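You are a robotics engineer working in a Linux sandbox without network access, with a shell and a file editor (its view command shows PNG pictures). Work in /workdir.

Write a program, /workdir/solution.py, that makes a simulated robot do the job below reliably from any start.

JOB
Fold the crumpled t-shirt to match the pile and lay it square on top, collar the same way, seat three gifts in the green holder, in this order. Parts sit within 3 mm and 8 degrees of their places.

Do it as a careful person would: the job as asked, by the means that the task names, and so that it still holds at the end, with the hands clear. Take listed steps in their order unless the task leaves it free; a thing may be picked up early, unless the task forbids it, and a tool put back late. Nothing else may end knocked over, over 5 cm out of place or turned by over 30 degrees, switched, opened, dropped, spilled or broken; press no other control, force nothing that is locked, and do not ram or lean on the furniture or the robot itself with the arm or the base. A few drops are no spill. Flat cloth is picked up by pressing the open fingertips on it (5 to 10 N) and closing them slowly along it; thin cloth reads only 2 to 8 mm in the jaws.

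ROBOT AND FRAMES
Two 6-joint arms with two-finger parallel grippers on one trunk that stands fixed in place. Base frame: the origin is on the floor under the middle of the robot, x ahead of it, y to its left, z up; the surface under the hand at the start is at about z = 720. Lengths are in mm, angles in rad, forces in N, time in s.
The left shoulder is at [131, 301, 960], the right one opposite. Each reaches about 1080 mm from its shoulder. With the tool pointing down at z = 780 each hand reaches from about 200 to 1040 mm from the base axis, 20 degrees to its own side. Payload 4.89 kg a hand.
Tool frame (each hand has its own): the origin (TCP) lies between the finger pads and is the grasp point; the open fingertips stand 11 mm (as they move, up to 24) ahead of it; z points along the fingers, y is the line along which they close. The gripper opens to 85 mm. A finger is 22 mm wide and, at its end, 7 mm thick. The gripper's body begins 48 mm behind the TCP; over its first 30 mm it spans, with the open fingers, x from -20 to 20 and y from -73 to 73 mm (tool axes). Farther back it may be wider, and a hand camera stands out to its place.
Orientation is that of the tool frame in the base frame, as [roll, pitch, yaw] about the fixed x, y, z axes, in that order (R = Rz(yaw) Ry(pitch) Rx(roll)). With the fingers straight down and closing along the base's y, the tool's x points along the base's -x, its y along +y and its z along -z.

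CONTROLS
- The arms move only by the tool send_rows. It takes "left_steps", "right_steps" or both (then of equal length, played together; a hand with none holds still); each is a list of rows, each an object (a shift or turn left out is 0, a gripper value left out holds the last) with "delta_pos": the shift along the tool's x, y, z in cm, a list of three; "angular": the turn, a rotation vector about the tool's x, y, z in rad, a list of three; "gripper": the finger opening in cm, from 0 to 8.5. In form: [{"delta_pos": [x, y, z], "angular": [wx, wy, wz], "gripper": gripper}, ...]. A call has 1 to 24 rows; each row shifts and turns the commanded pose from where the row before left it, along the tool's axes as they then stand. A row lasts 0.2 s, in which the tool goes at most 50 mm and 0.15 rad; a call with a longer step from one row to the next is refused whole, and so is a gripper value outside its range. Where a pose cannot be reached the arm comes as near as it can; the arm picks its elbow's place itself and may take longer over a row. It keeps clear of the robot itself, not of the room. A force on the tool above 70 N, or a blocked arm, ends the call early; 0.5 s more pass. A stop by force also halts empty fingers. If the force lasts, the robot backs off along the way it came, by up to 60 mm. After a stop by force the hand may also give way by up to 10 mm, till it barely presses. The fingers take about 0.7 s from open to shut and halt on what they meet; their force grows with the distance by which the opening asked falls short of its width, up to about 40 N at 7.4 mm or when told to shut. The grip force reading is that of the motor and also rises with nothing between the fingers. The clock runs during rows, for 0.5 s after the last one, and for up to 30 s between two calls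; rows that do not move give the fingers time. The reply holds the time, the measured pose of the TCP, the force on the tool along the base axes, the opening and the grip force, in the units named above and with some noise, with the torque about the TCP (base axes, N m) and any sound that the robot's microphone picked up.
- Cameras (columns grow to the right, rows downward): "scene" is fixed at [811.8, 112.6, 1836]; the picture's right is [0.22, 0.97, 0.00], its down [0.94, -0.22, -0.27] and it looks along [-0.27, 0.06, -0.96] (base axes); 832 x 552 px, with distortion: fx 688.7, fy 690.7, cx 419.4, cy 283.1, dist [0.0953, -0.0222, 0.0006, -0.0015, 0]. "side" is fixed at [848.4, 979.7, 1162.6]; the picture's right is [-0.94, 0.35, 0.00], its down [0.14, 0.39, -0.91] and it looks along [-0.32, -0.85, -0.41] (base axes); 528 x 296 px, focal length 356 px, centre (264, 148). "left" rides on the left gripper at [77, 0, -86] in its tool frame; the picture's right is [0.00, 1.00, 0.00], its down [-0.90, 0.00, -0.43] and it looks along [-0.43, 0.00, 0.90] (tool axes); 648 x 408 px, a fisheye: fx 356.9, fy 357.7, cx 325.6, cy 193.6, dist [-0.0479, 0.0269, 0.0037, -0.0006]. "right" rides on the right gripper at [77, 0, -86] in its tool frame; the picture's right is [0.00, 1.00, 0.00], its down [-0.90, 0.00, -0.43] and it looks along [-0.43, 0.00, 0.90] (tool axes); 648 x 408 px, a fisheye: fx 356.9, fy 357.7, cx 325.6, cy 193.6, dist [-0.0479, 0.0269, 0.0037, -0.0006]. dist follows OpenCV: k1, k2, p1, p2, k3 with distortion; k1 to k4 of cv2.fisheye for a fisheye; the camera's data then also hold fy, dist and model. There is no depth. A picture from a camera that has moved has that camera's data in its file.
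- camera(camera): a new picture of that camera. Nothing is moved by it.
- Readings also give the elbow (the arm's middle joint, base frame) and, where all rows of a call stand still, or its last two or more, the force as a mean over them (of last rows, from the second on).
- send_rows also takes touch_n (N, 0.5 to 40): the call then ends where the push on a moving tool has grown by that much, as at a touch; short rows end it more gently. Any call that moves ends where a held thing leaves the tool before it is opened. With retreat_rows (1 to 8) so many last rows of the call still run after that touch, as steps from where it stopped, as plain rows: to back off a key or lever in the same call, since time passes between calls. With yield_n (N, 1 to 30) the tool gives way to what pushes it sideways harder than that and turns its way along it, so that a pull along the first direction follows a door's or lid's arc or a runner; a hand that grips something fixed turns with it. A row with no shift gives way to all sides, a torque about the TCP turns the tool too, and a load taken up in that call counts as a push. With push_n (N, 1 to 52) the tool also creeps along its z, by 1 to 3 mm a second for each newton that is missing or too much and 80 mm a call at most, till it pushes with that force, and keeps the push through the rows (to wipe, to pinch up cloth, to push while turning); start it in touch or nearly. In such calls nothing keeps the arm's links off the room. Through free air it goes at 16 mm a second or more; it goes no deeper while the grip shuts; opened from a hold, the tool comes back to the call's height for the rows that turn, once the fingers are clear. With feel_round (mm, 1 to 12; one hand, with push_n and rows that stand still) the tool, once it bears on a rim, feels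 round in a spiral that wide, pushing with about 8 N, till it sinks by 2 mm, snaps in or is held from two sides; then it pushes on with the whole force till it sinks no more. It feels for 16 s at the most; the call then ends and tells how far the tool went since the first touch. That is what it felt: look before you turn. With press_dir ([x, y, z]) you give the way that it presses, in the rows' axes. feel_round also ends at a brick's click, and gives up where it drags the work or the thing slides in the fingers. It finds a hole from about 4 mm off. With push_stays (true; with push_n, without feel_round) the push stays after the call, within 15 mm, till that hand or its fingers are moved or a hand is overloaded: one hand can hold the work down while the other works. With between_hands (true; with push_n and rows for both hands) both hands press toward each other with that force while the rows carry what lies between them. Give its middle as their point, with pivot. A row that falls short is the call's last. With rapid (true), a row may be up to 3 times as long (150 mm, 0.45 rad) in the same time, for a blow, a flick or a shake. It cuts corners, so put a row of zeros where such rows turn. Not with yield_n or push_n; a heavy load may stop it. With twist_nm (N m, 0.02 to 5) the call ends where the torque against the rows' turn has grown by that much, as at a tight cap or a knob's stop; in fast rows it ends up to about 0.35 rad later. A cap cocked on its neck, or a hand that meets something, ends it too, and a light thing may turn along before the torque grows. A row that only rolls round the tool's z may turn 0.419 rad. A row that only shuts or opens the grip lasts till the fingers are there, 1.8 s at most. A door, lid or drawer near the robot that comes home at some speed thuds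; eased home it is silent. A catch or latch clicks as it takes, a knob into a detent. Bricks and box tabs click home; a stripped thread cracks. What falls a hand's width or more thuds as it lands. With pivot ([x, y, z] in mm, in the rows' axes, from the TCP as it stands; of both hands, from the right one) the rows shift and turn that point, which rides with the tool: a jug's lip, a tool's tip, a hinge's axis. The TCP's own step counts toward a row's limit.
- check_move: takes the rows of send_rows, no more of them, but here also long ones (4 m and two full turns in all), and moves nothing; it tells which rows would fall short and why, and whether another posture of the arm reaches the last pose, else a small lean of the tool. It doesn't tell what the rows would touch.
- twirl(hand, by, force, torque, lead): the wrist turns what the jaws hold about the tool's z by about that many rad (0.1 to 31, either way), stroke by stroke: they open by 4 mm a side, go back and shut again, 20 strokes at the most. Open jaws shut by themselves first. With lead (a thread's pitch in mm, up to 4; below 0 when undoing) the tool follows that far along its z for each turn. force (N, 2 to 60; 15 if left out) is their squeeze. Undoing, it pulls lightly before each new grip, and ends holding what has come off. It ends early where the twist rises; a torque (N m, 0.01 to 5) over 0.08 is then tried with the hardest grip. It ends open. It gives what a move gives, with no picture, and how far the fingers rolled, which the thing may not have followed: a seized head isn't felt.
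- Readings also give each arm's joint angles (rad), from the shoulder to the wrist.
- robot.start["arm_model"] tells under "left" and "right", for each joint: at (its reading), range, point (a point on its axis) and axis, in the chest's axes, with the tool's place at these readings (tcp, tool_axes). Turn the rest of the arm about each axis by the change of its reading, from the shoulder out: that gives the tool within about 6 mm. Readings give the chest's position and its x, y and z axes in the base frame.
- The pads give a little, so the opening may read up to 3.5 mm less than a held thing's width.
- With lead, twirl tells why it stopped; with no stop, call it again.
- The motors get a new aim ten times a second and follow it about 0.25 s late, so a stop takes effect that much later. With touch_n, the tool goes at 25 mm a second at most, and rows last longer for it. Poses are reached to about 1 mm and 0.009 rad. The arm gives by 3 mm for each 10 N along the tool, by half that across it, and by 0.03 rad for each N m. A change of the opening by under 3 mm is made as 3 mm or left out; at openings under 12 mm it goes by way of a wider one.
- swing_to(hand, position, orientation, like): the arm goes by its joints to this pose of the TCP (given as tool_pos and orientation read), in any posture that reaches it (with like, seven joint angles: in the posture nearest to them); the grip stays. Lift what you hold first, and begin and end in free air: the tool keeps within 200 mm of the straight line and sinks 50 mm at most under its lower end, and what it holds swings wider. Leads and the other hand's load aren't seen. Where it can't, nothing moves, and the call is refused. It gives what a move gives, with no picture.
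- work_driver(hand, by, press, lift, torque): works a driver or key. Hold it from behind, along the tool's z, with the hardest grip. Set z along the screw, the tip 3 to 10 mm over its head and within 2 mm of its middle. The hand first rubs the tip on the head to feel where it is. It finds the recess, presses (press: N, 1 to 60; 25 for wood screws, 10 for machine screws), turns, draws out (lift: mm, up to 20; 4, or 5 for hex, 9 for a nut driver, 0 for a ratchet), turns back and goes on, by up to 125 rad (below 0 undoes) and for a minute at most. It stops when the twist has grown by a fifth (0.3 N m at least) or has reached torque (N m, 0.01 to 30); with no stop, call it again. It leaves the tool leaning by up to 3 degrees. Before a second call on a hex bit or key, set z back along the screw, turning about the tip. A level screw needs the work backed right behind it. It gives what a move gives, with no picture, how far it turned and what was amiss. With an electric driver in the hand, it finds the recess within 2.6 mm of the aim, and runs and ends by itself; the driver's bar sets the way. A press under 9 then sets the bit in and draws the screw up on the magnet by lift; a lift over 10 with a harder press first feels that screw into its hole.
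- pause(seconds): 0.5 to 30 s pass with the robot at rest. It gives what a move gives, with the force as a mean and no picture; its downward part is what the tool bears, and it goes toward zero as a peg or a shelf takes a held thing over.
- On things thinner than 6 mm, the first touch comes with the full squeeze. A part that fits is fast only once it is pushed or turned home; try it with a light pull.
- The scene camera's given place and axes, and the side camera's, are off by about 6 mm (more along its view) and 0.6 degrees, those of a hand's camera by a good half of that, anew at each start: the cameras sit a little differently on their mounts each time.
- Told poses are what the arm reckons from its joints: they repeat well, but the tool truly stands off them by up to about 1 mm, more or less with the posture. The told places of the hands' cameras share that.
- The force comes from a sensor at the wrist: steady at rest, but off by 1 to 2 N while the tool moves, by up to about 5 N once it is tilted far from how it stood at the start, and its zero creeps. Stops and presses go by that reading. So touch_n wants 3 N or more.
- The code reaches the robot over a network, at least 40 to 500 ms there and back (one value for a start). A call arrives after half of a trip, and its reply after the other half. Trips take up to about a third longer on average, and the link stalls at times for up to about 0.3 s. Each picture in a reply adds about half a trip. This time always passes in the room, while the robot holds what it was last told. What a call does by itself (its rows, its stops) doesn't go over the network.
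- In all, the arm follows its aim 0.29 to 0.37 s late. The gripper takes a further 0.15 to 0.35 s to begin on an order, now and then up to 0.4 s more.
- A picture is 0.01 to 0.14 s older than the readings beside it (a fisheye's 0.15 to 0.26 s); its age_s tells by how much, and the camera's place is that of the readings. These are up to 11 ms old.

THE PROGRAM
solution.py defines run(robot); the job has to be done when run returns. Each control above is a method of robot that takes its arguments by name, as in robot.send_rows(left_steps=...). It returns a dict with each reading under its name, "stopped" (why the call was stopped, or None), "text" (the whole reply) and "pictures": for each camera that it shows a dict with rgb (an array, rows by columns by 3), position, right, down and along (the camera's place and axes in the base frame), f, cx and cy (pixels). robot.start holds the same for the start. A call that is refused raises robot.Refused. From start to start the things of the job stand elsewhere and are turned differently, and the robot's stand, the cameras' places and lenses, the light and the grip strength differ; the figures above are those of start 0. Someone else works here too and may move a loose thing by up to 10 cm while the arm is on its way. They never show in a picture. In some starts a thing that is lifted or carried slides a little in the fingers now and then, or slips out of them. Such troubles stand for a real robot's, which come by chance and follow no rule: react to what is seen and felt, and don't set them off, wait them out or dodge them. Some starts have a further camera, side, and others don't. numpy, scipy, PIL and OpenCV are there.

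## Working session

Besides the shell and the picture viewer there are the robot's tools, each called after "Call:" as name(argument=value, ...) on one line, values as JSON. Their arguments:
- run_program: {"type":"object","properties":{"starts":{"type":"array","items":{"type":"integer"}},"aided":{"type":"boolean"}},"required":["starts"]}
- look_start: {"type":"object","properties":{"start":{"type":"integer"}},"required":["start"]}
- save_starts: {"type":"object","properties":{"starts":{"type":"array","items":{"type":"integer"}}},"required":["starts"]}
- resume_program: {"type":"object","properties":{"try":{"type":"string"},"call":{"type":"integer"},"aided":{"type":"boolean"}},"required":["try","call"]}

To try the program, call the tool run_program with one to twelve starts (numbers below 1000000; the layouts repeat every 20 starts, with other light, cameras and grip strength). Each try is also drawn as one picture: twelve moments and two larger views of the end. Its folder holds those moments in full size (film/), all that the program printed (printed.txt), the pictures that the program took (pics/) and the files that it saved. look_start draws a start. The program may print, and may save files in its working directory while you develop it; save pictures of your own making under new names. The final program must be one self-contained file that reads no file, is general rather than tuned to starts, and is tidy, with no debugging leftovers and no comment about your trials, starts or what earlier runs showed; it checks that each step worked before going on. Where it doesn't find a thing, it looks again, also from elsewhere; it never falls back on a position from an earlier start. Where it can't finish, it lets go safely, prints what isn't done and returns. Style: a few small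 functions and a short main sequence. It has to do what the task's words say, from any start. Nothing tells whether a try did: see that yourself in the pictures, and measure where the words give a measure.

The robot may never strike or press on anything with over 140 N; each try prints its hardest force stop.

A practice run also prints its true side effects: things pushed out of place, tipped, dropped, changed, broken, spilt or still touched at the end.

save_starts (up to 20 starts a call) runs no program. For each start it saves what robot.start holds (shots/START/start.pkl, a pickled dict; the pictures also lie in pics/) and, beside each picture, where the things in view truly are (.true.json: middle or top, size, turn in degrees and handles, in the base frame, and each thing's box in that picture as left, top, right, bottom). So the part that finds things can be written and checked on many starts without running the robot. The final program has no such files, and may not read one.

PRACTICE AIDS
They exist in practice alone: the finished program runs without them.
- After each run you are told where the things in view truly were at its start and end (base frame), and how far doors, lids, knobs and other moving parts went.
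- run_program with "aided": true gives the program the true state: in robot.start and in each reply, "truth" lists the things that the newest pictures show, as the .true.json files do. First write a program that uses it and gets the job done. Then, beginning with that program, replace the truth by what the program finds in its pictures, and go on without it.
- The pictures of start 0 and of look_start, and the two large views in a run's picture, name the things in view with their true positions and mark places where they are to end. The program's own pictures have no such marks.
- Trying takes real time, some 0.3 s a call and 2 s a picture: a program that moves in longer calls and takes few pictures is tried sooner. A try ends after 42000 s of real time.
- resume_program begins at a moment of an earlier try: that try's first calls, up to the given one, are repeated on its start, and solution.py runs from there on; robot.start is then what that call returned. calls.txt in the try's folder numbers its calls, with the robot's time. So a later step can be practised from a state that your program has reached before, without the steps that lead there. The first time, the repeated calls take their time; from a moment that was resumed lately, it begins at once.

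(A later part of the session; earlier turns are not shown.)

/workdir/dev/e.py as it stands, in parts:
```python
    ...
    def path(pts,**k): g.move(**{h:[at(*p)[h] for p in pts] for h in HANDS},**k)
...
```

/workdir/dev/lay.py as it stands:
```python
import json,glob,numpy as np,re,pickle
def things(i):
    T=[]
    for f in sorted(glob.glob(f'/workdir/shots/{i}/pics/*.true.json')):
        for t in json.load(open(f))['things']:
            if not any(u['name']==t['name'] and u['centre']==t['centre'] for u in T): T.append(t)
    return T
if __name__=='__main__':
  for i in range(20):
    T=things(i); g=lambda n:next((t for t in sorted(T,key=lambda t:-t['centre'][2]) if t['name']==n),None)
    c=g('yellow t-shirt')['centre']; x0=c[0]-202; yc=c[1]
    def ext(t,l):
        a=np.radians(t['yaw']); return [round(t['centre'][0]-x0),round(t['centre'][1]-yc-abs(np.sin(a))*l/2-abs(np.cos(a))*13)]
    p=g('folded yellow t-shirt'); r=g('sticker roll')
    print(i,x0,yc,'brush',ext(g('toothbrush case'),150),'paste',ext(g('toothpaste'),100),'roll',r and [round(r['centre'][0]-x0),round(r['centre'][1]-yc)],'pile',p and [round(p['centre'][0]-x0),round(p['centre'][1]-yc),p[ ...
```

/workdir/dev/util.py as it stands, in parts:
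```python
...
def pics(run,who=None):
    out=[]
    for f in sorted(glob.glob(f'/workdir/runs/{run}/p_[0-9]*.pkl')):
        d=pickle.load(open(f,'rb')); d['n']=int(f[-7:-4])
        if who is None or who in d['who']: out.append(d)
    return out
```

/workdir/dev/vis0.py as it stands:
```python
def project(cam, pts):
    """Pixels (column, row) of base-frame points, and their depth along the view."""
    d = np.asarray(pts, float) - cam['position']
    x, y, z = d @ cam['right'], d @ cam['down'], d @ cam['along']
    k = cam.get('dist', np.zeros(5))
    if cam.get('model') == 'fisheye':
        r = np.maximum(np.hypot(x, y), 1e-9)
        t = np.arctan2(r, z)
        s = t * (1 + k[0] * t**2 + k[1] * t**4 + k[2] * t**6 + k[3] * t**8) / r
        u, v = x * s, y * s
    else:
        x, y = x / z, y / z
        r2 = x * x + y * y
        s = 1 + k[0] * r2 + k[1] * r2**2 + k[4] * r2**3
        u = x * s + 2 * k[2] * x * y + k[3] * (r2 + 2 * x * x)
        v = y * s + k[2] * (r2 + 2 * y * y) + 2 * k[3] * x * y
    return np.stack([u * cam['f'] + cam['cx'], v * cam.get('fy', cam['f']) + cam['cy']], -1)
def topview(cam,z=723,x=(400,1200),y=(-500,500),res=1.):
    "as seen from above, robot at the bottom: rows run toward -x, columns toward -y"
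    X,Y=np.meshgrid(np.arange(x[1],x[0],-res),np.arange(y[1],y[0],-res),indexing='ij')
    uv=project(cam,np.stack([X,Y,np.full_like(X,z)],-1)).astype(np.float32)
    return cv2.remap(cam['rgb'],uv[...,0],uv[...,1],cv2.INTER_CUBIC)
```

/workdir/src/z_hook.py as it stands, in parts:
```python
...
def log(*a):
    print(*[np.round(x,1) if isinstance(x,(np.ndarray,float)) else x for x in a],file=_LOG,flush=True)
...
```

View /workdir/view/b.png

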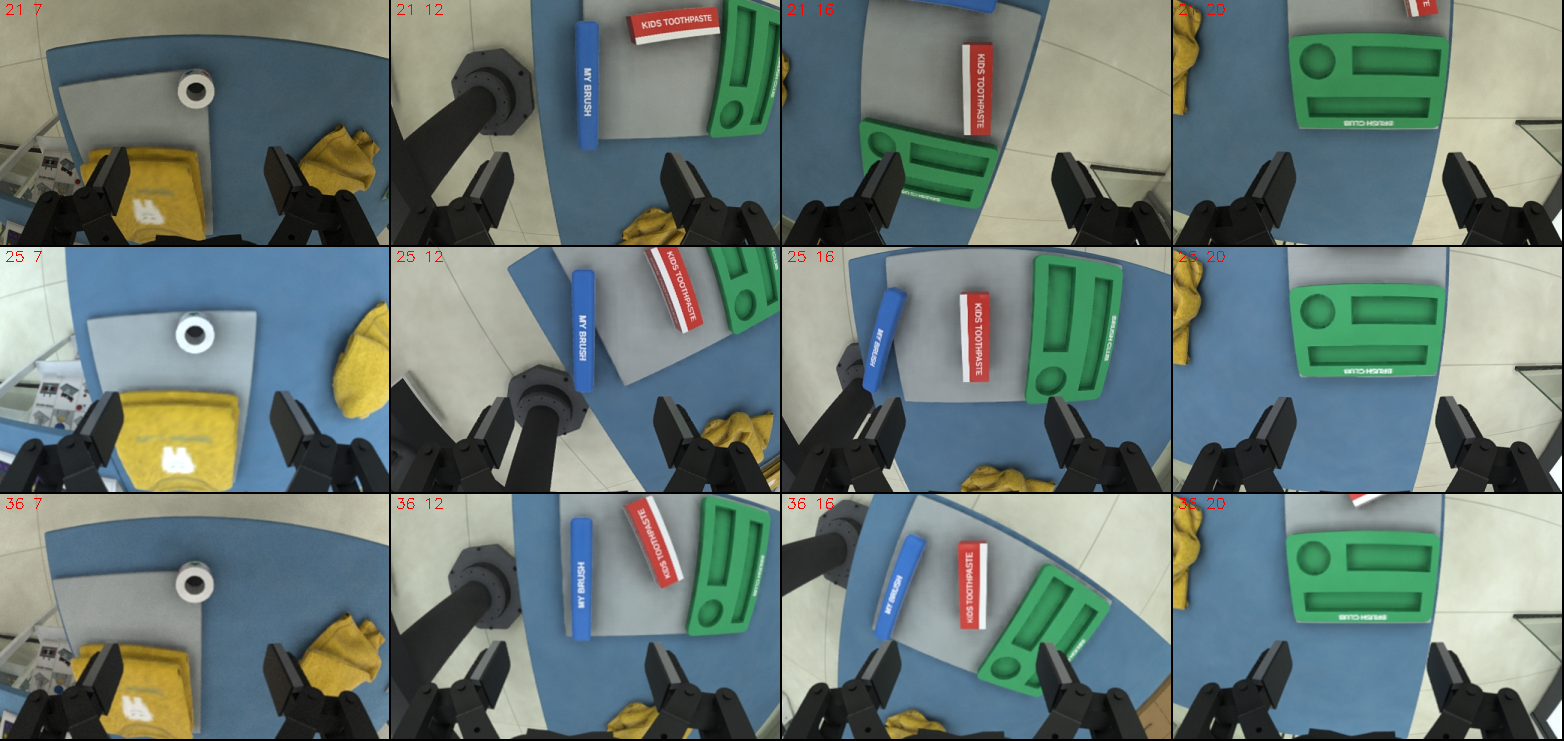

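View /workdir/view/a.png

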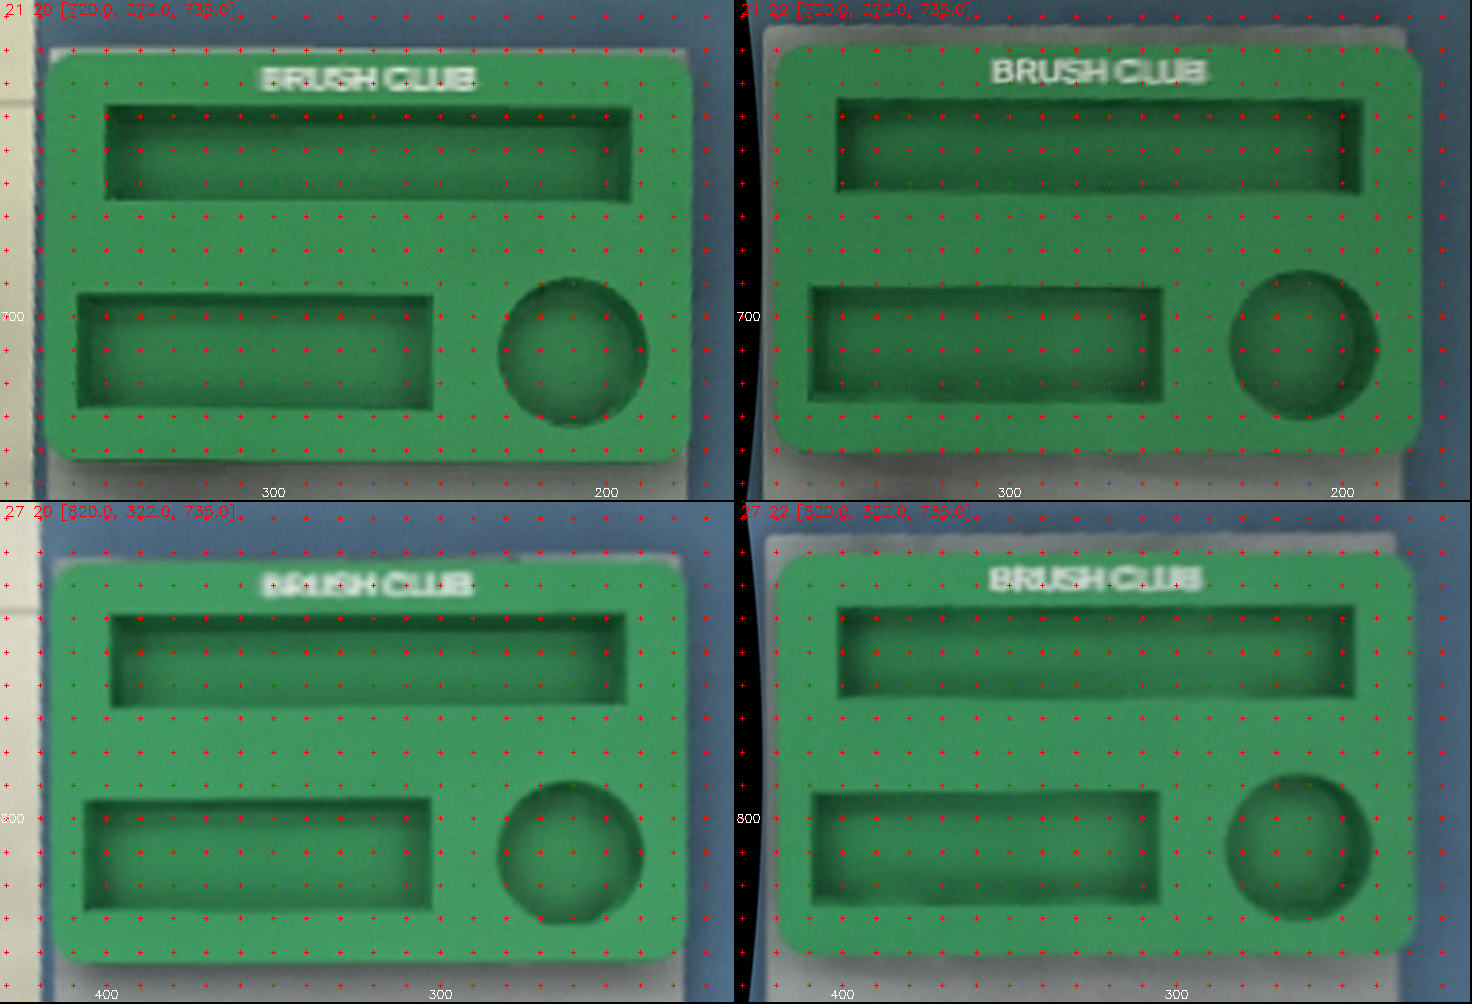

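```bash
cd /workdir; python - <<'E'
import sys; sys.path.insert(0,'dev')
from util import *
from lay import things
print([t for t in things(11) if 'brush' in t['name']][0]); print([t for t in things(3) if 'brush' in t['name']][0]); print([t for t in things(11) if 'roll' in t['name']][0])
S={}
def samp(p,pt):
    uv=project(p,np.array(pt,float)); u,v=int(uv[0]),int(uv[1])
    if not(3<u<644 and 3<v<(400 if 230<u<420 else 230)): return None
    return p['rgb'][v-1:v+2,u-1:u+2].reshape(-1,3).mean(0)+1
for s in (21,23,25,27,28,31,32,34,36,37,38,39):
  for d in pics(f'007_start{s}'):
    p=d['pic']; T={t['name']:t for t in things(s%20)}; T.update(d['truth']); c=T['yellow t-shirt']['centre']; x0=c[0]-202; yc=c[1]
    tb=[samp(p,[x,y,720]) for x in (x0+20,x0+200,x0+400) for y in (yc-150,yc+200)]; tb=[t for t in tb if t is not None]
    if not tb: continue
    tb=np.median(tb,0)
    def off(n,a,b,z):
        t=T[n]; y=np.radians(t['yaw']); return [t['centre'][0]+a*np.cos(y)-b*np.sin(y),t['centre'][1]+a*np.sin(y)+b*np.cos(y),t['centre'][2]+z]
    P={'shirt':[c[0]+20,c[1]-30,765],'holder':[x0+265,yc+366,742],'brush':off('toothbrush case',50,0,11),'paste':off('toothpaste',0,12,14),'roll':off('sticker roll',15,0,13),'board':[x0+180,yc+280,728]}
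    S.setdefault('table',[]).append((tb,tb))
    for k,v in P.items():
        q=samp(p,v)
        if q is not None: S.setdefault(k,[]).append((q,tb))
for k,v in S.items():
    q=np.log(np.array([a for a,b in v])); t=np.log(np.array([b for a,b in v]))
    f=lambda a:np.stack([a[:,0]-a[:,1],a[:,2]-a[:,1],a[:,1]],1)
    print(f'{k:7s}',len(v),'raw',np.percentile(f(q),[3,50,97],0).T.round(2).tolist(),'\n        rel',np.percentile(f(q-t),[3,10,50,90,97],0).T.round(2).tolist())
E
```

```text
{'name': 'toothbrush case', 'centre': [562.0, 295.0, 732.0], 'size': [150.0, 24.0, 22.0], 'yaw': -93.0, 'tilt': 90, 'foot_top_z': [720.0, 744.0], 'box': [194, 24, 350, 59]}
{'name': 'toothbrush case', 'centre': [520.0, 326.0, 736.0], 'size': [150.0, 24.0, 22.0], 'yaw': -109.0, 'tilt': 8, 'foot_top_z': [720.0, 752.0], 'box': [209, 39, 340, 102]}
{'name': 'sticker roll', 'centre': [553.0, -352.0, 737.0], 'size': [40.0, 40.0, 26.0], 'yaw': 41.0, 'tilt': 14, 'foot_top_z': [718.0, 757.0], 'box': [-70, 90, -62, 114]}
table   71 raw [[-0.37, -0.32, -0.27], [0.12, 0.19, 0.24], [4.44, 4.69, 4.92]] 
        rel [[0.0, 0.0, 0.0, 0.0, 0.0], [0.0, 0.0, 0.0, 0.0, 0.0], [0.0, 0.0, 0.0, 0.0, 0.0]]
shirt   17 raw [[0.11, 0.19, 0.21], [-1.14, -1.01, -0.93], [4.89, 5.03, 5.27]] 
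        rel [[0.47, 0.47, 0.49, 0.5, 0.5], [-1.26, -1.25, -1.2, -1.16, -1.15], [0.3, 0.34, 0.36, 0.41, 0.45]]
holder  43 raw [[-0.92, -0.86, -0.79], [-0.51, -0.44, -0.38], [4.78, 5.02, 5.16]] 
        rel [[-0.59, -0.57, -0.54, -0.51, -0.5], [-0.68, -0.66, -0.63, -0.62, -0.61], [0.24, 0.28, 0.31, 0.35, 0.38]]
brush   40 raw [[-0.65, -0.57, -0.41], [0.41, 0.52, 0.55], [4.47, 4.69, 4.85]] 
        rel [[-0.3, -0.3, -0.26, -0.2, -0.12], [0.23, 0.29, 0.32, 0.34, 0.34], [-0.13, -0.07, -0.03, 0.02, 0.07]]
paste   46 raw [[0.09, 0.74, 1.16], [-0.18, -0.05, 0.02], [3.91, 4.47, 5.0]] 
        rel [[0.41, 0.6, 1.06, 1.44, 1.48], [-0.33, -0.32, -0.25, -0.21, -0.2], [-0.68, -0.61, -0.27, 0.13, 0.2]]
roll    34 raw [[-0.1, -0.01, 0.02], [-0.09, -0.0, 0.06], [4.85, 5.28, 5.48]] 
        rel [[0.25, 0.27, 0.31, 0.32, 0.33], [-0.23, -0.23, -0.21, -0.17, -0.12], [0.15, 0.28, 0.58, 0.69, 0.74]]
board   49 raw [[-0.08, -0.05, -0.01], [-0.06, 0.0, 0.05], [4.84, 5.06, 5.2]] 
        rel [[0.25, 0.26, 0.27, 0.28, 0.29], [-0.21, -0.21, -0.2, -0.19, -0.19], [0.26, 0.29, 0.33, 0.37, 0.38]]
```

```bash
cd /workdir && ls && ls src dev runs && cat mk.sh && cat src/a_core.py src/b_rig.py src/z_hook.py
```

```text
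dev
mk.sh
pics
runs
shots
solution.py
src
start0
view
dev:
e.py
fake.py
kin.py
lay.py
lib0.py
lib1.py
mont.py
prim1.py
sheet.py
stage.py
util.py
vis0.py

runs:
002_start0
003_start0
003_start1
003_start3
004_start0
004_start1
004_start10
004_start14
004_start15
004_start16
004_start17
004_start18
004_start2
004_start3
004_start4
004_start5
005_start1
005_start10
005_start15
005_start17
005_start3
005_start5
006_start0
006_start1
006_start10
006_start11
006_start12
006_start16
006_start17
006_start2
006_start3
006_start4
006_start5
006_start9
007_start21
007_start23
007_start25
007_start27
007_start28
007_start31
007_start32
007_start34
007_start36
007_start37
007_start38
007_start39

src:
a_core.py
b_rig.py
x_survey.py
z_hook.py
#!/bin/bash
cat "$@" > /workdir/solution.py
"""Fold a crumpled t-shirt onto its pile, then seat three gifts in the green holder."""
import cv2
import numpy as np
from scipy.optimize import least_squares
from scipy.spatial.transform import Rotation, Slerp

TABLE = 720.0
HANDS = ('left', 'right')
SIDE = {'left': 1, 'right': -1}
OTHER = {'left': 'right', 'right': 'left'}
X, Y, UP = np.eye(3)
FINGER = 24.0       # the shut fingertips stand this far ahead of the TCP
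REACH = 803.0       # the longest span asked of upper arm and forearm


class Failed(Exception):
    """A step did not work."""


# ---------------------------------------------------------------- geometry

def vec(*parts):
    return np.array(parts, float)


def at(point, z):
    return vec(point[0], point[1], z)


def unit(v):
    return v / max(np.linalg.norm(v), 1e-9)


def bearing(v):
    return np.degrees(np.arctan2(v[1], v[0]))


def heading(degrees):
    return vec(np.cos(np.radians(degrees)), np.sin(np.radians(degrees)), 0)


def nearest_turn(angle, wish, period=180):
    return wish + (angle - wish + period / 2) % period - period / 2


def down(yaw=0.0, tilt=0.0):
    """Fingers down, camera on the side opposite to yaw; tilt leans the fingers toward yaw."""
    return Rotation.from_euler('ZY', [yaw, -tilt], degrees=True).as_matrix() @ np.diag([-1., 1., -1.])


def arm_base(hand):
    return vec(60, 420 * SIDE[hand], 960)


def stretch(hand, tip, rot):
    """How far upper arm and forearm must span to put the fingertips at tip; 817 mm is straight."""
    wrist = tip - 266 * rot[:, 2] - arm_base(hand)
    out = unit(at(wrist, 0))
    link = unit(np.cross(rot[:, 2], np.cross(UP, out)))
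    return np.linalg.norm(out * np.sqrt(max(wrist @ out, 134)**2 - 133**2) + UP * wrist[2] - 100 * link)


def aim(hand, tip, yaw, level=False):
    """Pose with the fingertips at tip, leaning just enough to reach; level keeps both tips equally high."""
    out = unit(at(tip - arm_base(hand), 0))
    if level:
        out = heading(yaw) * np.sign(heading(yaw) @ out)
    for lean in np.arange(0, 35 if level else 71):
        rot = Rotation.from_rotvec(np.radians(lean) * np.cross(out, UP)).as_matrix() @ down(yaw)
        if stretch(hand, tip, rot) < REACH:
            break
    return tip + UP * 11 * abs(rot[2, 0]) - FINGER * rot[:, 2], rot


# ---------------------------------------------------------------- the robot

class Rig:
    """The robot with its newest readings, moved along poses given in the base frame."""

    def __init__(self, robot):
        self.robot = robot
        self.state = robot.start

    def pose(self, hand):
        rot = Rotation.from_euler('xyz', self.state[hand + '_orientation']).as_matrix()
        return vec(*self.state[hand + '_tool_pos']), rot

    def tip(self, hand):
        pos, rot = self.pose(hand)
        return pos + FINGER * rot[:, 2] - UP * 11 * abs(rot[2, 0])

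    def width(self, hand):
        return self.state[hand + '_width']

    def rows(self, steps, **options):
        self.state = self.robot.send_rows(**{h + '_steps': s for h, s in steps.items()}, **options)
        return self.state['stopped']

    def grip(self, hands, width):
        return self.rows({h: [{'gripper': width / 10}] for h in hands})

    def look(self, hand):
        return self.robot.camera(camera=hand)['pictures'][hand]

    def move(self, ways, speed=400, grip=None, **options):
        """Take each hand through its list of poses; returns why the motion was stopped, if it was."""
        points = {h: np.array([p for p, _ in [self.pose(h)] + way]) for h, way in ways.items()}
        turns = {h: Rotation.from_matrix([r for _, r in [self.pose(h)] + way]) for h, way in ways.items()}
        legs = [np.maximum(np.linalg.norm(np.diff(points[h], axis=0), axis=1),
                           340 * (turns[h][:-1].inv() * turns[h][1:]).magnitude()) for h in ways]
        knots = np.r_[0, np.cumsum(np.max(legs, axis=0) + 1e-3)]
        count = int(np.ceil(knots[-1] / (0.2 * speed)))
        count += 2 * (count > 1)
        ease = np.minimum(np.minimum(np.arange(count), np.arange(count)[::-1]) + 1, 3)
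        marks = np.minimum(np.cumsum(ease) / ease.sum(), 1) * knots[-1]
        if np.diff(np.r_[0, marks]).max() > 48:
            options['rapid'] = True
        for part in np.array_split(marks, (count + 23) // 24):
            steps = {}
            for h in ways:
                spots = np.stack([np.interp(part, knots, axis) for axis in points[h].T], 1)
                poses = [self.pose(h)] + list(zip(spots, Slerp(knots, turns[h])(part).as_matrix()))
                steps[h] = [{'delta_pos': (r.T @ (q - p) / 10).tolist(),
                             'angular': Rotation.from_matrix(r.T @ s).as_rotvec().tolist(),
                             **({} if grip is None else {'gripper': grip / 10})}
                            for (p, r), (q, s) in zip(poses, poses[1:])]
            stopped = self.rows(steps, **options)
            if stopped:
                return stopped
            if any(np.linalg.norm(self.pose(h)[0] - points[h][-1]) > 12 for h in ways) and part[-1] == marks[-1]:
                return 'fell short'
        return None

    def go(self, ways, **options):
        """As move, for free air, where a stop means that the step failed."""
        stopped = self.move(ways, **options)
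        if stopped:
            raise Failed(f'a motion was stopped: {stopped}')


# ================= development hook (not part of the final program)
import time as _time, pickle as _pickle, inspect as _inspect, traceback as _tb
_LOG=open('log.txt','w')
def log(*a):
    print(*[np.round(x,1) if isinstance(x,(np.ndarray,float)) else x for x in a],file=_LOG,flush=True)
_KEYS=('tool_pos','orientation','ft_force','wrist_torque','width','grasp_force','joint angles','elbow')
class Spy:
    def __init__(s,robot):
        s._r=robot; s.start=robot.start; s.Refused=robot.Refused; s.n=0; s.t0=_time.time(); s.last=robot.start
        s.truth={}; s._take(robot.start)
        p=np.array(robot.start['left_tool_pos']+robot.start['right_tool_pos'])
        s.layout=int(np.argmin([np.linalg.norm(p-np.array(q['left_tool_pos']+q['right_tool_pos'])) for q in (_pickle.load(open(f'/workdir/shots/{i}/start.pkl','rb')) for i in range(20))]))
        log('layout',s.layout,_time.ctime())
    def _take(s,r):
        for t in sorted(r.get('truth',[]),key=lambda t:t['centre'][2]):
            if t['name'].startswith('folded') and t['centre'][2]<750: continue
            s.truth[t['name']]=t
    def __getattr__(s,name):
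        def call(**k):
            who=[f.function for f in _inspect.stack()[1:] if f.filename==_inspect.stack()[0].filename]
            who='/'.join(w for w in who[::-1] if w not in ('run','_run','rows','move','go','look','grip','<dictcomp>','<listcomp>'))
            try: r=getattr(s._r,name)(**k)
            except s.Refused as e: log('REFUSED',who,e); raise
            s.n+=1; s._take(r)
            I=lambda v:' '.join(f'{x:.0f}' for x in v)
            msg=f"#{s.n} {who} {'CAM '+k['camera'] if name=='camera' else ''}"
            if 'left_tool_pos' in r:
                s.last=r; msg+=f"T{_time.time()-s.t0:.0f} c{r['clock']} {(r['stopped'] or '')[:90]}"
                for h in HANDS:
                    if h+'_steps' in k or k.get('hand')==h: msg+=f" {h[0].upper()}[{I(r[h+'_tool_pos'])}] F[{I(r[h+'_ft_force'])}] w{r[h+'_width']}"
                extra=[l for l in r['text'].split('\n') if l and not l.startswith(tuple(h+'_'+x for h in HANDS for x in _KEYS)+('chest','clock','stopped','stops so far'))]
                if extra: msg+=' !! '+' '.join(extra)[:240]
            t=next((t for t in r.get('truth',[]) if t['name']=='yellow t-shirt' and 'own_corners' in t),None)
            if t and (name=='camera'): msg+=' | '+' | '.join(I(c) for c in t['own_corners'])+f" | n {I(t['neck'])} o{t['lies_open']} top{t['top_z']:.0f}"
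            if name=='camera':
                _pickle.dump(dict(pic=r['pictures'][k['camera']],truth=dict(s.truth),who=who,cam=k['camera'],state={a:b for a,b in s.last.items() if a.startswith(HANDS)}),open(f'p_{s.n:03d}.pkl','wb'))
            log(msg)
            return r
        return call
_run=run
def run(robot):
    global SPY
    SPY=Spy(robot)
    try: _run(SPY)
    except Exception: log(_tb.format_exc()); print(_tb.format_exc()[-300:])
    log('end',_time.ctime())
```

```bash
cd /workdir && cat dev/vis0.py dev/prim1.py dev/e.py dev/util.py dev/lay.py src/x_survey.py
```

```text
def project(cam, pts):
    """Pixels (column, row) of base-frame points, and their depth along the view."""
    d = np.asarray(pts, float) - cam['position']
    x, y, z = d @ cam['right'], d @ cam['down'], d @ cam['along']
    k = cam.get('dist', np.zeros(5))
    if cam.get('model') == 'fisheye':
        r = np.maximum(np.hypot(x, y), 1e-9)
        t = np.arctan2(r, z)
        s = t * (1 + k[0] * t**2 + k[1] * t**4 + k[2] * t**6 + k[3] * t**8) / r
        u, v = x * s, y * s
    else:
        x, y = x / z, y / z
        r2 = x * x + y * y
        s = 1 + k[0] * r2 + k[1] * r2**2 + k[4] * r2**3
        u = x * s + 2 * k[2] * x * y + k[3] * (r2 + 2 * x * x)
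        v = y * s + k[2] * (r2 + 2 * y * y) + 2 * k[3] * x * y
    return np.stack([u * cam['f'] + cam['cx'], v * cam.get('fy', cam['f']) + cam['cy']], -1)
def topview(cam,z=723,x=(400,1200),y=(-500,500),res=1.):
    "as seen from above, robot at the bottom: rows run toward -x, columns toward -y"
    X,Y=np.meshgrid(np.arange(x[1],x[0],-res),np.arange(y[1],y[0],-res),indexing='ij')
    uv=project(cam,np.stack([X,Y,np.full_like(X,z)],-1)).astype(np.float32)
    return cv2.remap(cam['rgb'],uv[...,0],uv[...,1],cv2.INTER_CUBIC)
TABLE=720.
SIDE={'left':1,'right':-1}
UP=V(0,0,1)
def P3(p,z): return V(p[0],p[1],z)
def ang(v): return np.degrees(np.arctan2(v[1],v[0]))
def dirv(a): return V(np.cos(np.radians(a)),np.sin(np.radians(a)),0)
def wrap(a): return (a+180)%360-180
def base(h): return V(60,420*SIDE[h],960)
def aim(h,tip,yaw,level=False,roll=0.,tilt=0.):
    """TCP pose that puts the shut fingertips at tip, leaning just enough to reach"""
    head=unit((tip-base(h))*[1,1,0])
    if level: head=dirv(yaw)*np.sign(dirv(yaw)@head)
    for lean in np.arange(0,33 if level else 92,2.):
        R=Rot.from_rotvec(np.radians(lean)*np.cross(head,UP)).as_matrix()@down(yaw,tilt,roll)
        if np.linalg.norm(tip-266*R[:,2]-base(h))<885: break
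    return (tip+UP*11*abs(R[2,0])-24*R[:,2],R)
def tip_of(g,h): return g.pos(h)+24*g.rot(h)[:,2]-UP*11*abs(g.rot(h)[2,0])
def jaw_yaw(h,p,inward,prefer=None):
    a=ang(inward)+90
    want=ang(p-base(h)) if prefer is None else prefer
    return want+(a-want+90)%180-90
def pinch(g,spots,op=32,bite=26,z=3,force=7):
    """spots: hand -> (point on the edge, inward direction, yaw)"""
    way={}
    for h,(p,n,yaw) in spots.items():
        c=P3(p+n*(bite-op/2),TABLE+z+3)
        way[h]=[aim(h,c+UP*70,yaw,True),aim(h,c+UP*25,yaw,True)]
    g.move(grip=op,speed=400,**way)
    g.move(**{h:aim(h,P3(p+n*(bite-op/2),TABLE+z),yaw,True) for h,(p,n,yaw) in spots.items()},speed=80)
    steps={}
    for h,(p,n,yaw) in spots.items():
        d=(g.rot(h).T@n*op/2/3/10).tolist()
        steps[h+'_steps']=[{'delta_pos':d,'gripper':op/10*k} for k in (.6,0,0)]
    g.call('send_rows',**steps,push_n=force)
PARK={'left':(V(450,520,1000),down(-20)),'right':(V(450,-520,1000),down(20))}
def shirt_mask(im):
    f=cv2.GaussianBlur(im.astype(np.float32),(0,0),1); r,gg,b=f[...,0],f[...,1],f[...,2]
    return ((np.minimum(r,gg)-b)/(r+gg+20)>.13)&(r<1.7*gg)&(r>.85*gg)
def survey(g,x0,yc,name,z=724,h=None):
    h=h or ('left' if yc>0 else 'right'); o='right' if h=='left' else 'left'; s=SIDE[h]
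    g.move(**{h:(V(x0+210,yc+s*60,1120),down(-90*s,-15)),o:PARK[o]},grip=85,speed=500)
    cam=g.look(h,name)
    x=(x0-60,x0+500);y=(yc-330,yc+330)
    m=shirt_mask(topview(cam,z,x,y,1.)).astype(np.uint8)
    if g.pile is not None:
        q=np.array([[y[1]-p[1],x[1]-p[0]] for p in g.pile],np.int32); cv2.fillPoly(m,[q],0)
    m=cv2.morphologyEx(m,cv2.MORPH_OPEN,np.ones((5,5),np.uint8))
    c=max(cv2.findContours(m,cv2.RETR_EXTERNAL,cv2.CHAIN_APPROX_NONE)[0],key=cv2.contourArea)[:,0]
    return np.stack([x[1]-c[:,1],y[1]-c[:,0],0*c[:,0]],1).astype(float)
def release(g,hands,op=36,rise=70,away={}):
    g.grip(hands,op)
    g.move(**{h:[g.pos(h)+away.get(h,0)+UP*4,g.pos(h)+away.get(h,0)+UP*rise] for h in hands},speed=250)
def arc(h,a,b,height,yaw,n=6,**k):
    out=[]
    for t in np.arange(1,n+1)/n:
        u=(1-np.cos(np.pi*t))/2
        out.append(aim(h,a+(b-a)*u+UP*height*np.sin(np.pi*t),yaw,**k))
    return out
def run(robot):
    g=Rig(robot); v=layout(robot); log('layout',v,time.ctime()); g.pile=None
    LAY,FOLD,TR={1:(0,'A',1),16:(1,'A',2),5:(0,'B',2),10:(1,'B',1),3:(0,'C',1),2:(1,'C',2),0:(0,'A',2),12:(1,'B',2),11:(0,'B',1),4:(1,'A',1),9:(0,'C',2),17:(1,'C',1)}[v]
    log(LAY,FOLD,TR)
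    c=np.array(g.shirt['centre']); c[2]=0; x0=c[0]-202; yc=c[1]
    g.move(left=PARK['left'],right=(V(x0+230,yc-330,1050),down(0,-20)),speed=500)
    g.look('right','pile')
    top=max((t for t in g.truth.values() if t['name'].startswith('folded')),key=lambda t:t['centre'][2])
    pc=P3(top['centre'],0); pu=dirv(top['yaw']+90); pv=np.cross(UP,pu)
    g.pile=[pc+pu*a*130+pv*b*(125 if b>0 else 200) for a,b in ((1,1),(1,-1),(-1,-1),(-1,1))]
    yc=yc+10
    p=c+[-52,116,0]; yaw=-29; op=26
    g.move(left=[(p+[0,0,800],down(yaw)),p+[0,0,750]],right=[(V(x0,yc-420,1020),down(70,75))]*2,grip={'left':op,'right':60},speed=400)
    g.grip(['left'],0,push_n=7)
    H=V(min(x0+130,600),max(yc,20),1440)
    g.move(left=(H,down(-40,40)),right=(V(H[0]+90,H[1]-330,980),down(105,75)))
    g.look('right')
    t=g.corner(2); d=unit((t-H)*[1,1,0])
    yaw=np.clip(ang(-d),50,110); R=down(yaw,90)
    g.move(right=(t+[0,0,16]-R[:,2]*90,R),speed=300)
    g.look('right')
    g.move(right=g.corner(2)+[0,0,12]-R[:,2]*8)
    g.grip(['right'],0)
    span=400
    g.move(left=[(V(H[0]+60,H[1]+100,1330),down(-50,30)),aim('left',V(x0+340,yc+span/2,1120),-90)],
           right=[(V(H[0]+70,H[1]-130,1090),down(90,45)),aim('right',V(x0+340,yc-span/2,1120),90)])
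    W=[(x0+370,1080,200),(x0+60,800,200),(x0+25,770,190),(x0+25,745,150)]
    g.move(**{h:[aim(h,V(x,yc+SIDE[h]*w,z),-90*SIDE[h]) for x,z,w in W] for h in HANDS},speed=200)
    release(g,HANDS)
    survey(g,x0,yc,'s1')
    # hem
    c0,c1=g.corner(0),g.corner(1); across=unit(P3(c0-c1,0)); along=np.cross(across,UP)
    spots={h:(P3(q,0)-along*14,-across*SIDE[h],ang(along)) for h,q in (('left',c0),('right',c1))}
    pinch(g,spots)
    w=134; L=416
    at=lambda x,z:{h:aim(h,V(x,yc+SIDE[h]*w,z),0) for h in HANDS}
    def path(pts,**k): g.move(**{h:[at(*p)[h] for p in pts] for h in HANDS},**k)
    xe=x0-20+L
    if LAY==0:
        path([(x0+250,900),(x0+60,1120),(x0-20,1170)])
        g.look('side','h0'); g.look('scene','h1')
        path([(x0-20,1135),(xe-60,790),(xe,728)],speed=200)
    else:
        path([(x0+250,900),(x0+20,1120),(x0-70,1170)])
        g.look('side','h0'); g.look('scene','h1')
        path([(x0-70,1000),(x0+100,860),(xe-60,770),(xe,728)],speed=200)
    FL=88
    def fold(hs,ends,heights,yaws,inward):
        g.move(**{h:arc(h,tip_of(g,h),ends[h],heights[h],yaws[h]) for h in hs},speed=150)
        release(g,hs,away={h:inward*18 for h in hs})
    def mirror(p,s,z): return P3(p+across*(2*s*FL-2*(p-mid)@across),z)
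    mid=V(xe+14,yc,0); across=V(0,1,0); along=V(1,0,0)
    if FOLD=='A':
        for h in HANDS:
            s=SIDE[h]; fold([h],{h:mirror(tip_of(g,h),s,730)},{h:36},{h:0},-across*s)
            g.move(**{h:PARK[h]},speed=500)
    else:
        release(g,HANDS)
    survey(g,x0,yc,'s2')
    if FOLD!='A':
        c0,c1=g.corner(0),g.corner(1); across=unit(P3(c0-c1,0)); along=np.cross(across,UP); mid=P3((c0+c1)/2,0)
    def sleeve_spot(h,s):
        q=P3(g.corner(3 if s>0 else 2),0); n=-across*s
        return (q+along*6,n,jaw_yaw(h,q,n))
    def hem_spot(h,s):
        q=P3(g.corner(0 if s>0 else 1),0); n=-across*s
        return (q-along*20,n,jaw_yaw(h,q,n))
    for h in HANDS:
        s=SIDE[h]; o='right' if h=='left' else 'left'
        if FOLD=='C':
            sp={h:hem_spot(h,s),o:sleeve_spot(o,s)}; pinch(g,sp)
            fold([h,o],{k:mirror(tip_of(g,k),s,732) for k in sp},{h:36,o:80},{k:sp[k][2] for k in sp},-across*s)
            g.move(**PARK,speed=500)
        else:
            sp={h:sleeve_spot(h,s)}; pinch(g,sp)
            fold([h],{h:mirror(tip_of(g,h),s,734)},{h:80},{h:sp[h][2]},-across*s)
            if FOLD=='B':
                g.look(h,'k'+h)
                sp={h:hem_spot(h,s)}; pinch(g,sp)
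                fold([h],{h:mirror(tip_of(g,h),s,730)},{h:36},{h:sp[h][2]},-across*s)
            g.move(**{h:PARK[h]},speed=500)
        out=survey(g,x0,yc,'s3'+h)
    def frame(out):
        (cx,cy),(a,b),th=cv2.minAreaRect(out[:,:2].astype(np.float32)); u=dirv((th+45)%90-45)
        return u,np.cross(UP,u)
    def edges(out,u,vv,lo,hi):
        a=out@u; e=a.max(); sel=(a>e-hi)&(a<e-lo); b=out[sel]@vv; return b.min(),b.max()
    u,vv=frame(out); b0,b1=edges(out,u,vv,15,45); a=out@u
    b=out@vv; e=np.median(a[(a>a.max()-25)&(b>b0+20)&(b<b1-20)]); log('strip',a.min(),e,b0,b1,ang(u))
    sp={h:(u*(e-15)+vv*q,-vv*SIDE[h],ang(u)) for h,q in (('left',b1),('right',b0))}
    pinch(g,sp,op=36,bite=28,z=5)
    g.move(**{h:arc(h,tip_of(g,h),P3(tip_of(g,h)+u*(a.min()+28+15-tip_of(g,h)@u),742),140,ang(u),n=8) for h in HANDS},speed=180)
    release(g,HANDS,op=40,away={h:-u*25 for h in HANDS})
    out=survey(g,x0,yc,'s4',z=730)
    u,vv=frame(out); b0,b1=edges(out,u,vv,15,45); a=out@u
    b=out@vv; e=np.median(a[(a>a.max()-25)&(b>b0+20)&(b<b1-20)]); log('packet',a.min(),e,b0,b1,ang(u))
    if TR==1:
        sp={h:(u*(e-15)+vv*q,-vv*SIDE[h],ang(u)) for h,q in (('left',b1),('right',b0))}; back=12
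        pinch(g,sp,op=42,bite=32,z=10)
    else:
        sp={h:(u*e+vv*(q-SIDE[h]*18),-u,ang(u)-90*SIDE[h]) for h,q in (('left',b1),('right',b0))}; back=22
        pinch(g,sp,op=46,bite=38,z=10)
    half=np.linalg.norm(tip_of(g,'left')-tip_of(g,'right'))/2; m=P3(tip_of(g,'left')+tip_of(g,'right'),0)/2
    def both(pts,**k): g.move(**{h:[aim(h,P3(p+np.cross(UP,d)*half*SIDE[h],z),sp[h][2]-ang(u)+ang(d)) for p,z,d in pts] for h in HANDS},**k)
    Lp=e-a.min()-back; far=pc+pu*114; near=pc-pu*(114-back)
    both([(m-u*50,820,u),(m-u*150,930,u),(m-u*150,1020,u),(far-pu*10,1020,pu)])
    g.look('side','t0'); g.look('scene','t1'); g.look('right','t2')
    both([(far-pu*10,770+Lp,pu),(near+pu*25,815,pu),(near,785,pu)],speed=120)
    release(g,HANDS,op=50,away={h:-pu*25 for h in HANDS})
    g.move(left=PARK['left'],right=(pc+[0,0,1000],down(0,-20)),grip=85,speed=500)
    g.look('right','z0'); g.look('side','z1'); log(g.truth); log(time.ctime())
import json,glob,numpy as np,cv2,pickle,os,sys
exec(open('/workdir/dev/vis0.py').read())
def load(f):
    f=f[:-4] if f.endswith('.png') else f
    c=json.load(open(f+'.json')); c={k:(np.array(v) if isinstance(v,list) else v) for k,v in c.items()}
    c['rgb']=cv2.imread(f+'.png')[:,:,::-1].copy(); return c
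def grid(im,x,y,res,step=50):
    im=np.ascontiguousarray(im)
    for X in range(int(np.ceil(x[0]/step))*step,int(x[1]),step):
        for Y in range(int(np.ceil(y[0]/step))*step,int(y[1]),step):
            cv2.drawMarker(im,(int((y[1]-Y)/res),int((x[1]-X)/res)),(255,0,0),cv2.MARKER_CROSS,5)
        if X%100==0: cv2.putText(im,str(X),(0,int((x[1]-X)/res)+4),0,.4,(255,255,255))
    for Y in range(int(np.ceil(y[0]/100))*100,int(y[1]),100): cv2.putText(im,str(Y),(int((y[1]-Y)/res)-12,im.shape[0]-4),0,.4,(255,255,255))
    return im
def sheet(ims,cols,out='/workdir/view/a.png'):
    H=max(i.shape[0] for i in ims);W=max(i.shape[1] for i in ims)
    ims=[cv2.copyMakeBorder(np.ascontiguousarray(i),0,H-i.shape[0]+2,0,W-i.shape[1]+2,0) for i in ims]
    while len(ims)%cols: ims.append(np.zeros_like(ims[0]))
    cv2.imwrite(out,np.vstack([np.hstack(ims[i:i+cols]) for i in range(0,len(ims),cols)])[:,:,::-1])
def label(im,t):
    im=np.ascontiguousarray(im); cv2.putText(im,t,(4,14),0,.5,(255,0,0),1); return im
def pk(run,name): return pickle.load(open(f'/workdir/runs/{run}/p_{name}.pkl','rb'))
def pn(run,n): return pickle.load(open(f'/workdir/runs/{run}/p_{n:03d}.pkl','rb'))
def pics(run,who=None):
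    out=[]
    for f in sorted(glob.glob(f'/workdir/runs/{run}/p_[0-9]*.pkl')):
        d=pickle.load(open(f,'rb')); d['n']=int(f[-7:-4])
        if who is None or who in d['who']: out.append(d)
    return out
import json,glob,numpy as np,re,pickle
def things(i):
    T=[]
    for f in sorted(glob.glob(f'/workdir/shots/{i}/pics/*.true.json')):
        for t in json.load(open(f))['things']:
            if not any(u['name']==t['name'] and u['centre']==t['centre'] for u in T): T.append(t)
    return T
if __name__=='__main__':
  for i in range(20):
    T=things(i); g=lambda n:next((t for t in sorted(T,key=lambda t:-t['centre'][2]) if t['name']==n),None)
    c=g('yellow t-shirt')['centre']; x0=c[0]-202; yc=c[1]
    def ext(t,l):
        a=np.radians(t['yaw']); return [round(t['centre'][0]-x0),round(t['centre'][1]-yc-abs(np.sin(a))*l/2-abs(np.cos(a))*13)]
    p=g('folded yellow t-shirt'); r=g('sticker roll')
    print(i,x0,yc,'brush',ext(g('toothbrush case'),150),'paste',ext(g('toothpaste'),100),'roll',r and [round(r['centre'][0]-x0),round(r['centre'][1]-yc)],'pile',p and [round(p['centre'][0]-x0),round(p['centre'][1]-yc),p['yaw']+90],p and p['centre'][:2])

def run(robot):
    g=Rig(robot); T=robot.truth
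    g.move({h:[(vec(500,330*SIDE[h],1200),down())] for h in HANDS},speed=600)
    g.look('left'); g.look('right')
    def over(h,p,z,yaw):
        g.move({h:[aim(h,at(p,z),yaw,True)]},speed=600); g.look(h)
    pc=vec(*T['folded yellow t-shirt']['centre'])
    g.move({'right':[(at(pc-X*90,1020),down())]},speed=600); g.look('right')
    t=T['sticker roll']; over('right',t['centre'],860,0); over('right',t['centre'],860,90)
    g.move({'right':[(vec(450,-520,1000),down())]},speed=600)
    for n in ('toothbrush case','toothpaste'):
        t=T[n]; y=nearest_turn(t['yaw'],-45); over('left',t['centre'],860,y); over('left',t['centre'],860,y+(90 if y<-45 else -90))
    t=T['gift holder']
    for y in (0,-90,90): over('left',t['centre'],880,y)
    _pickle.dump(T,open('truth.pkl','wb'))
```

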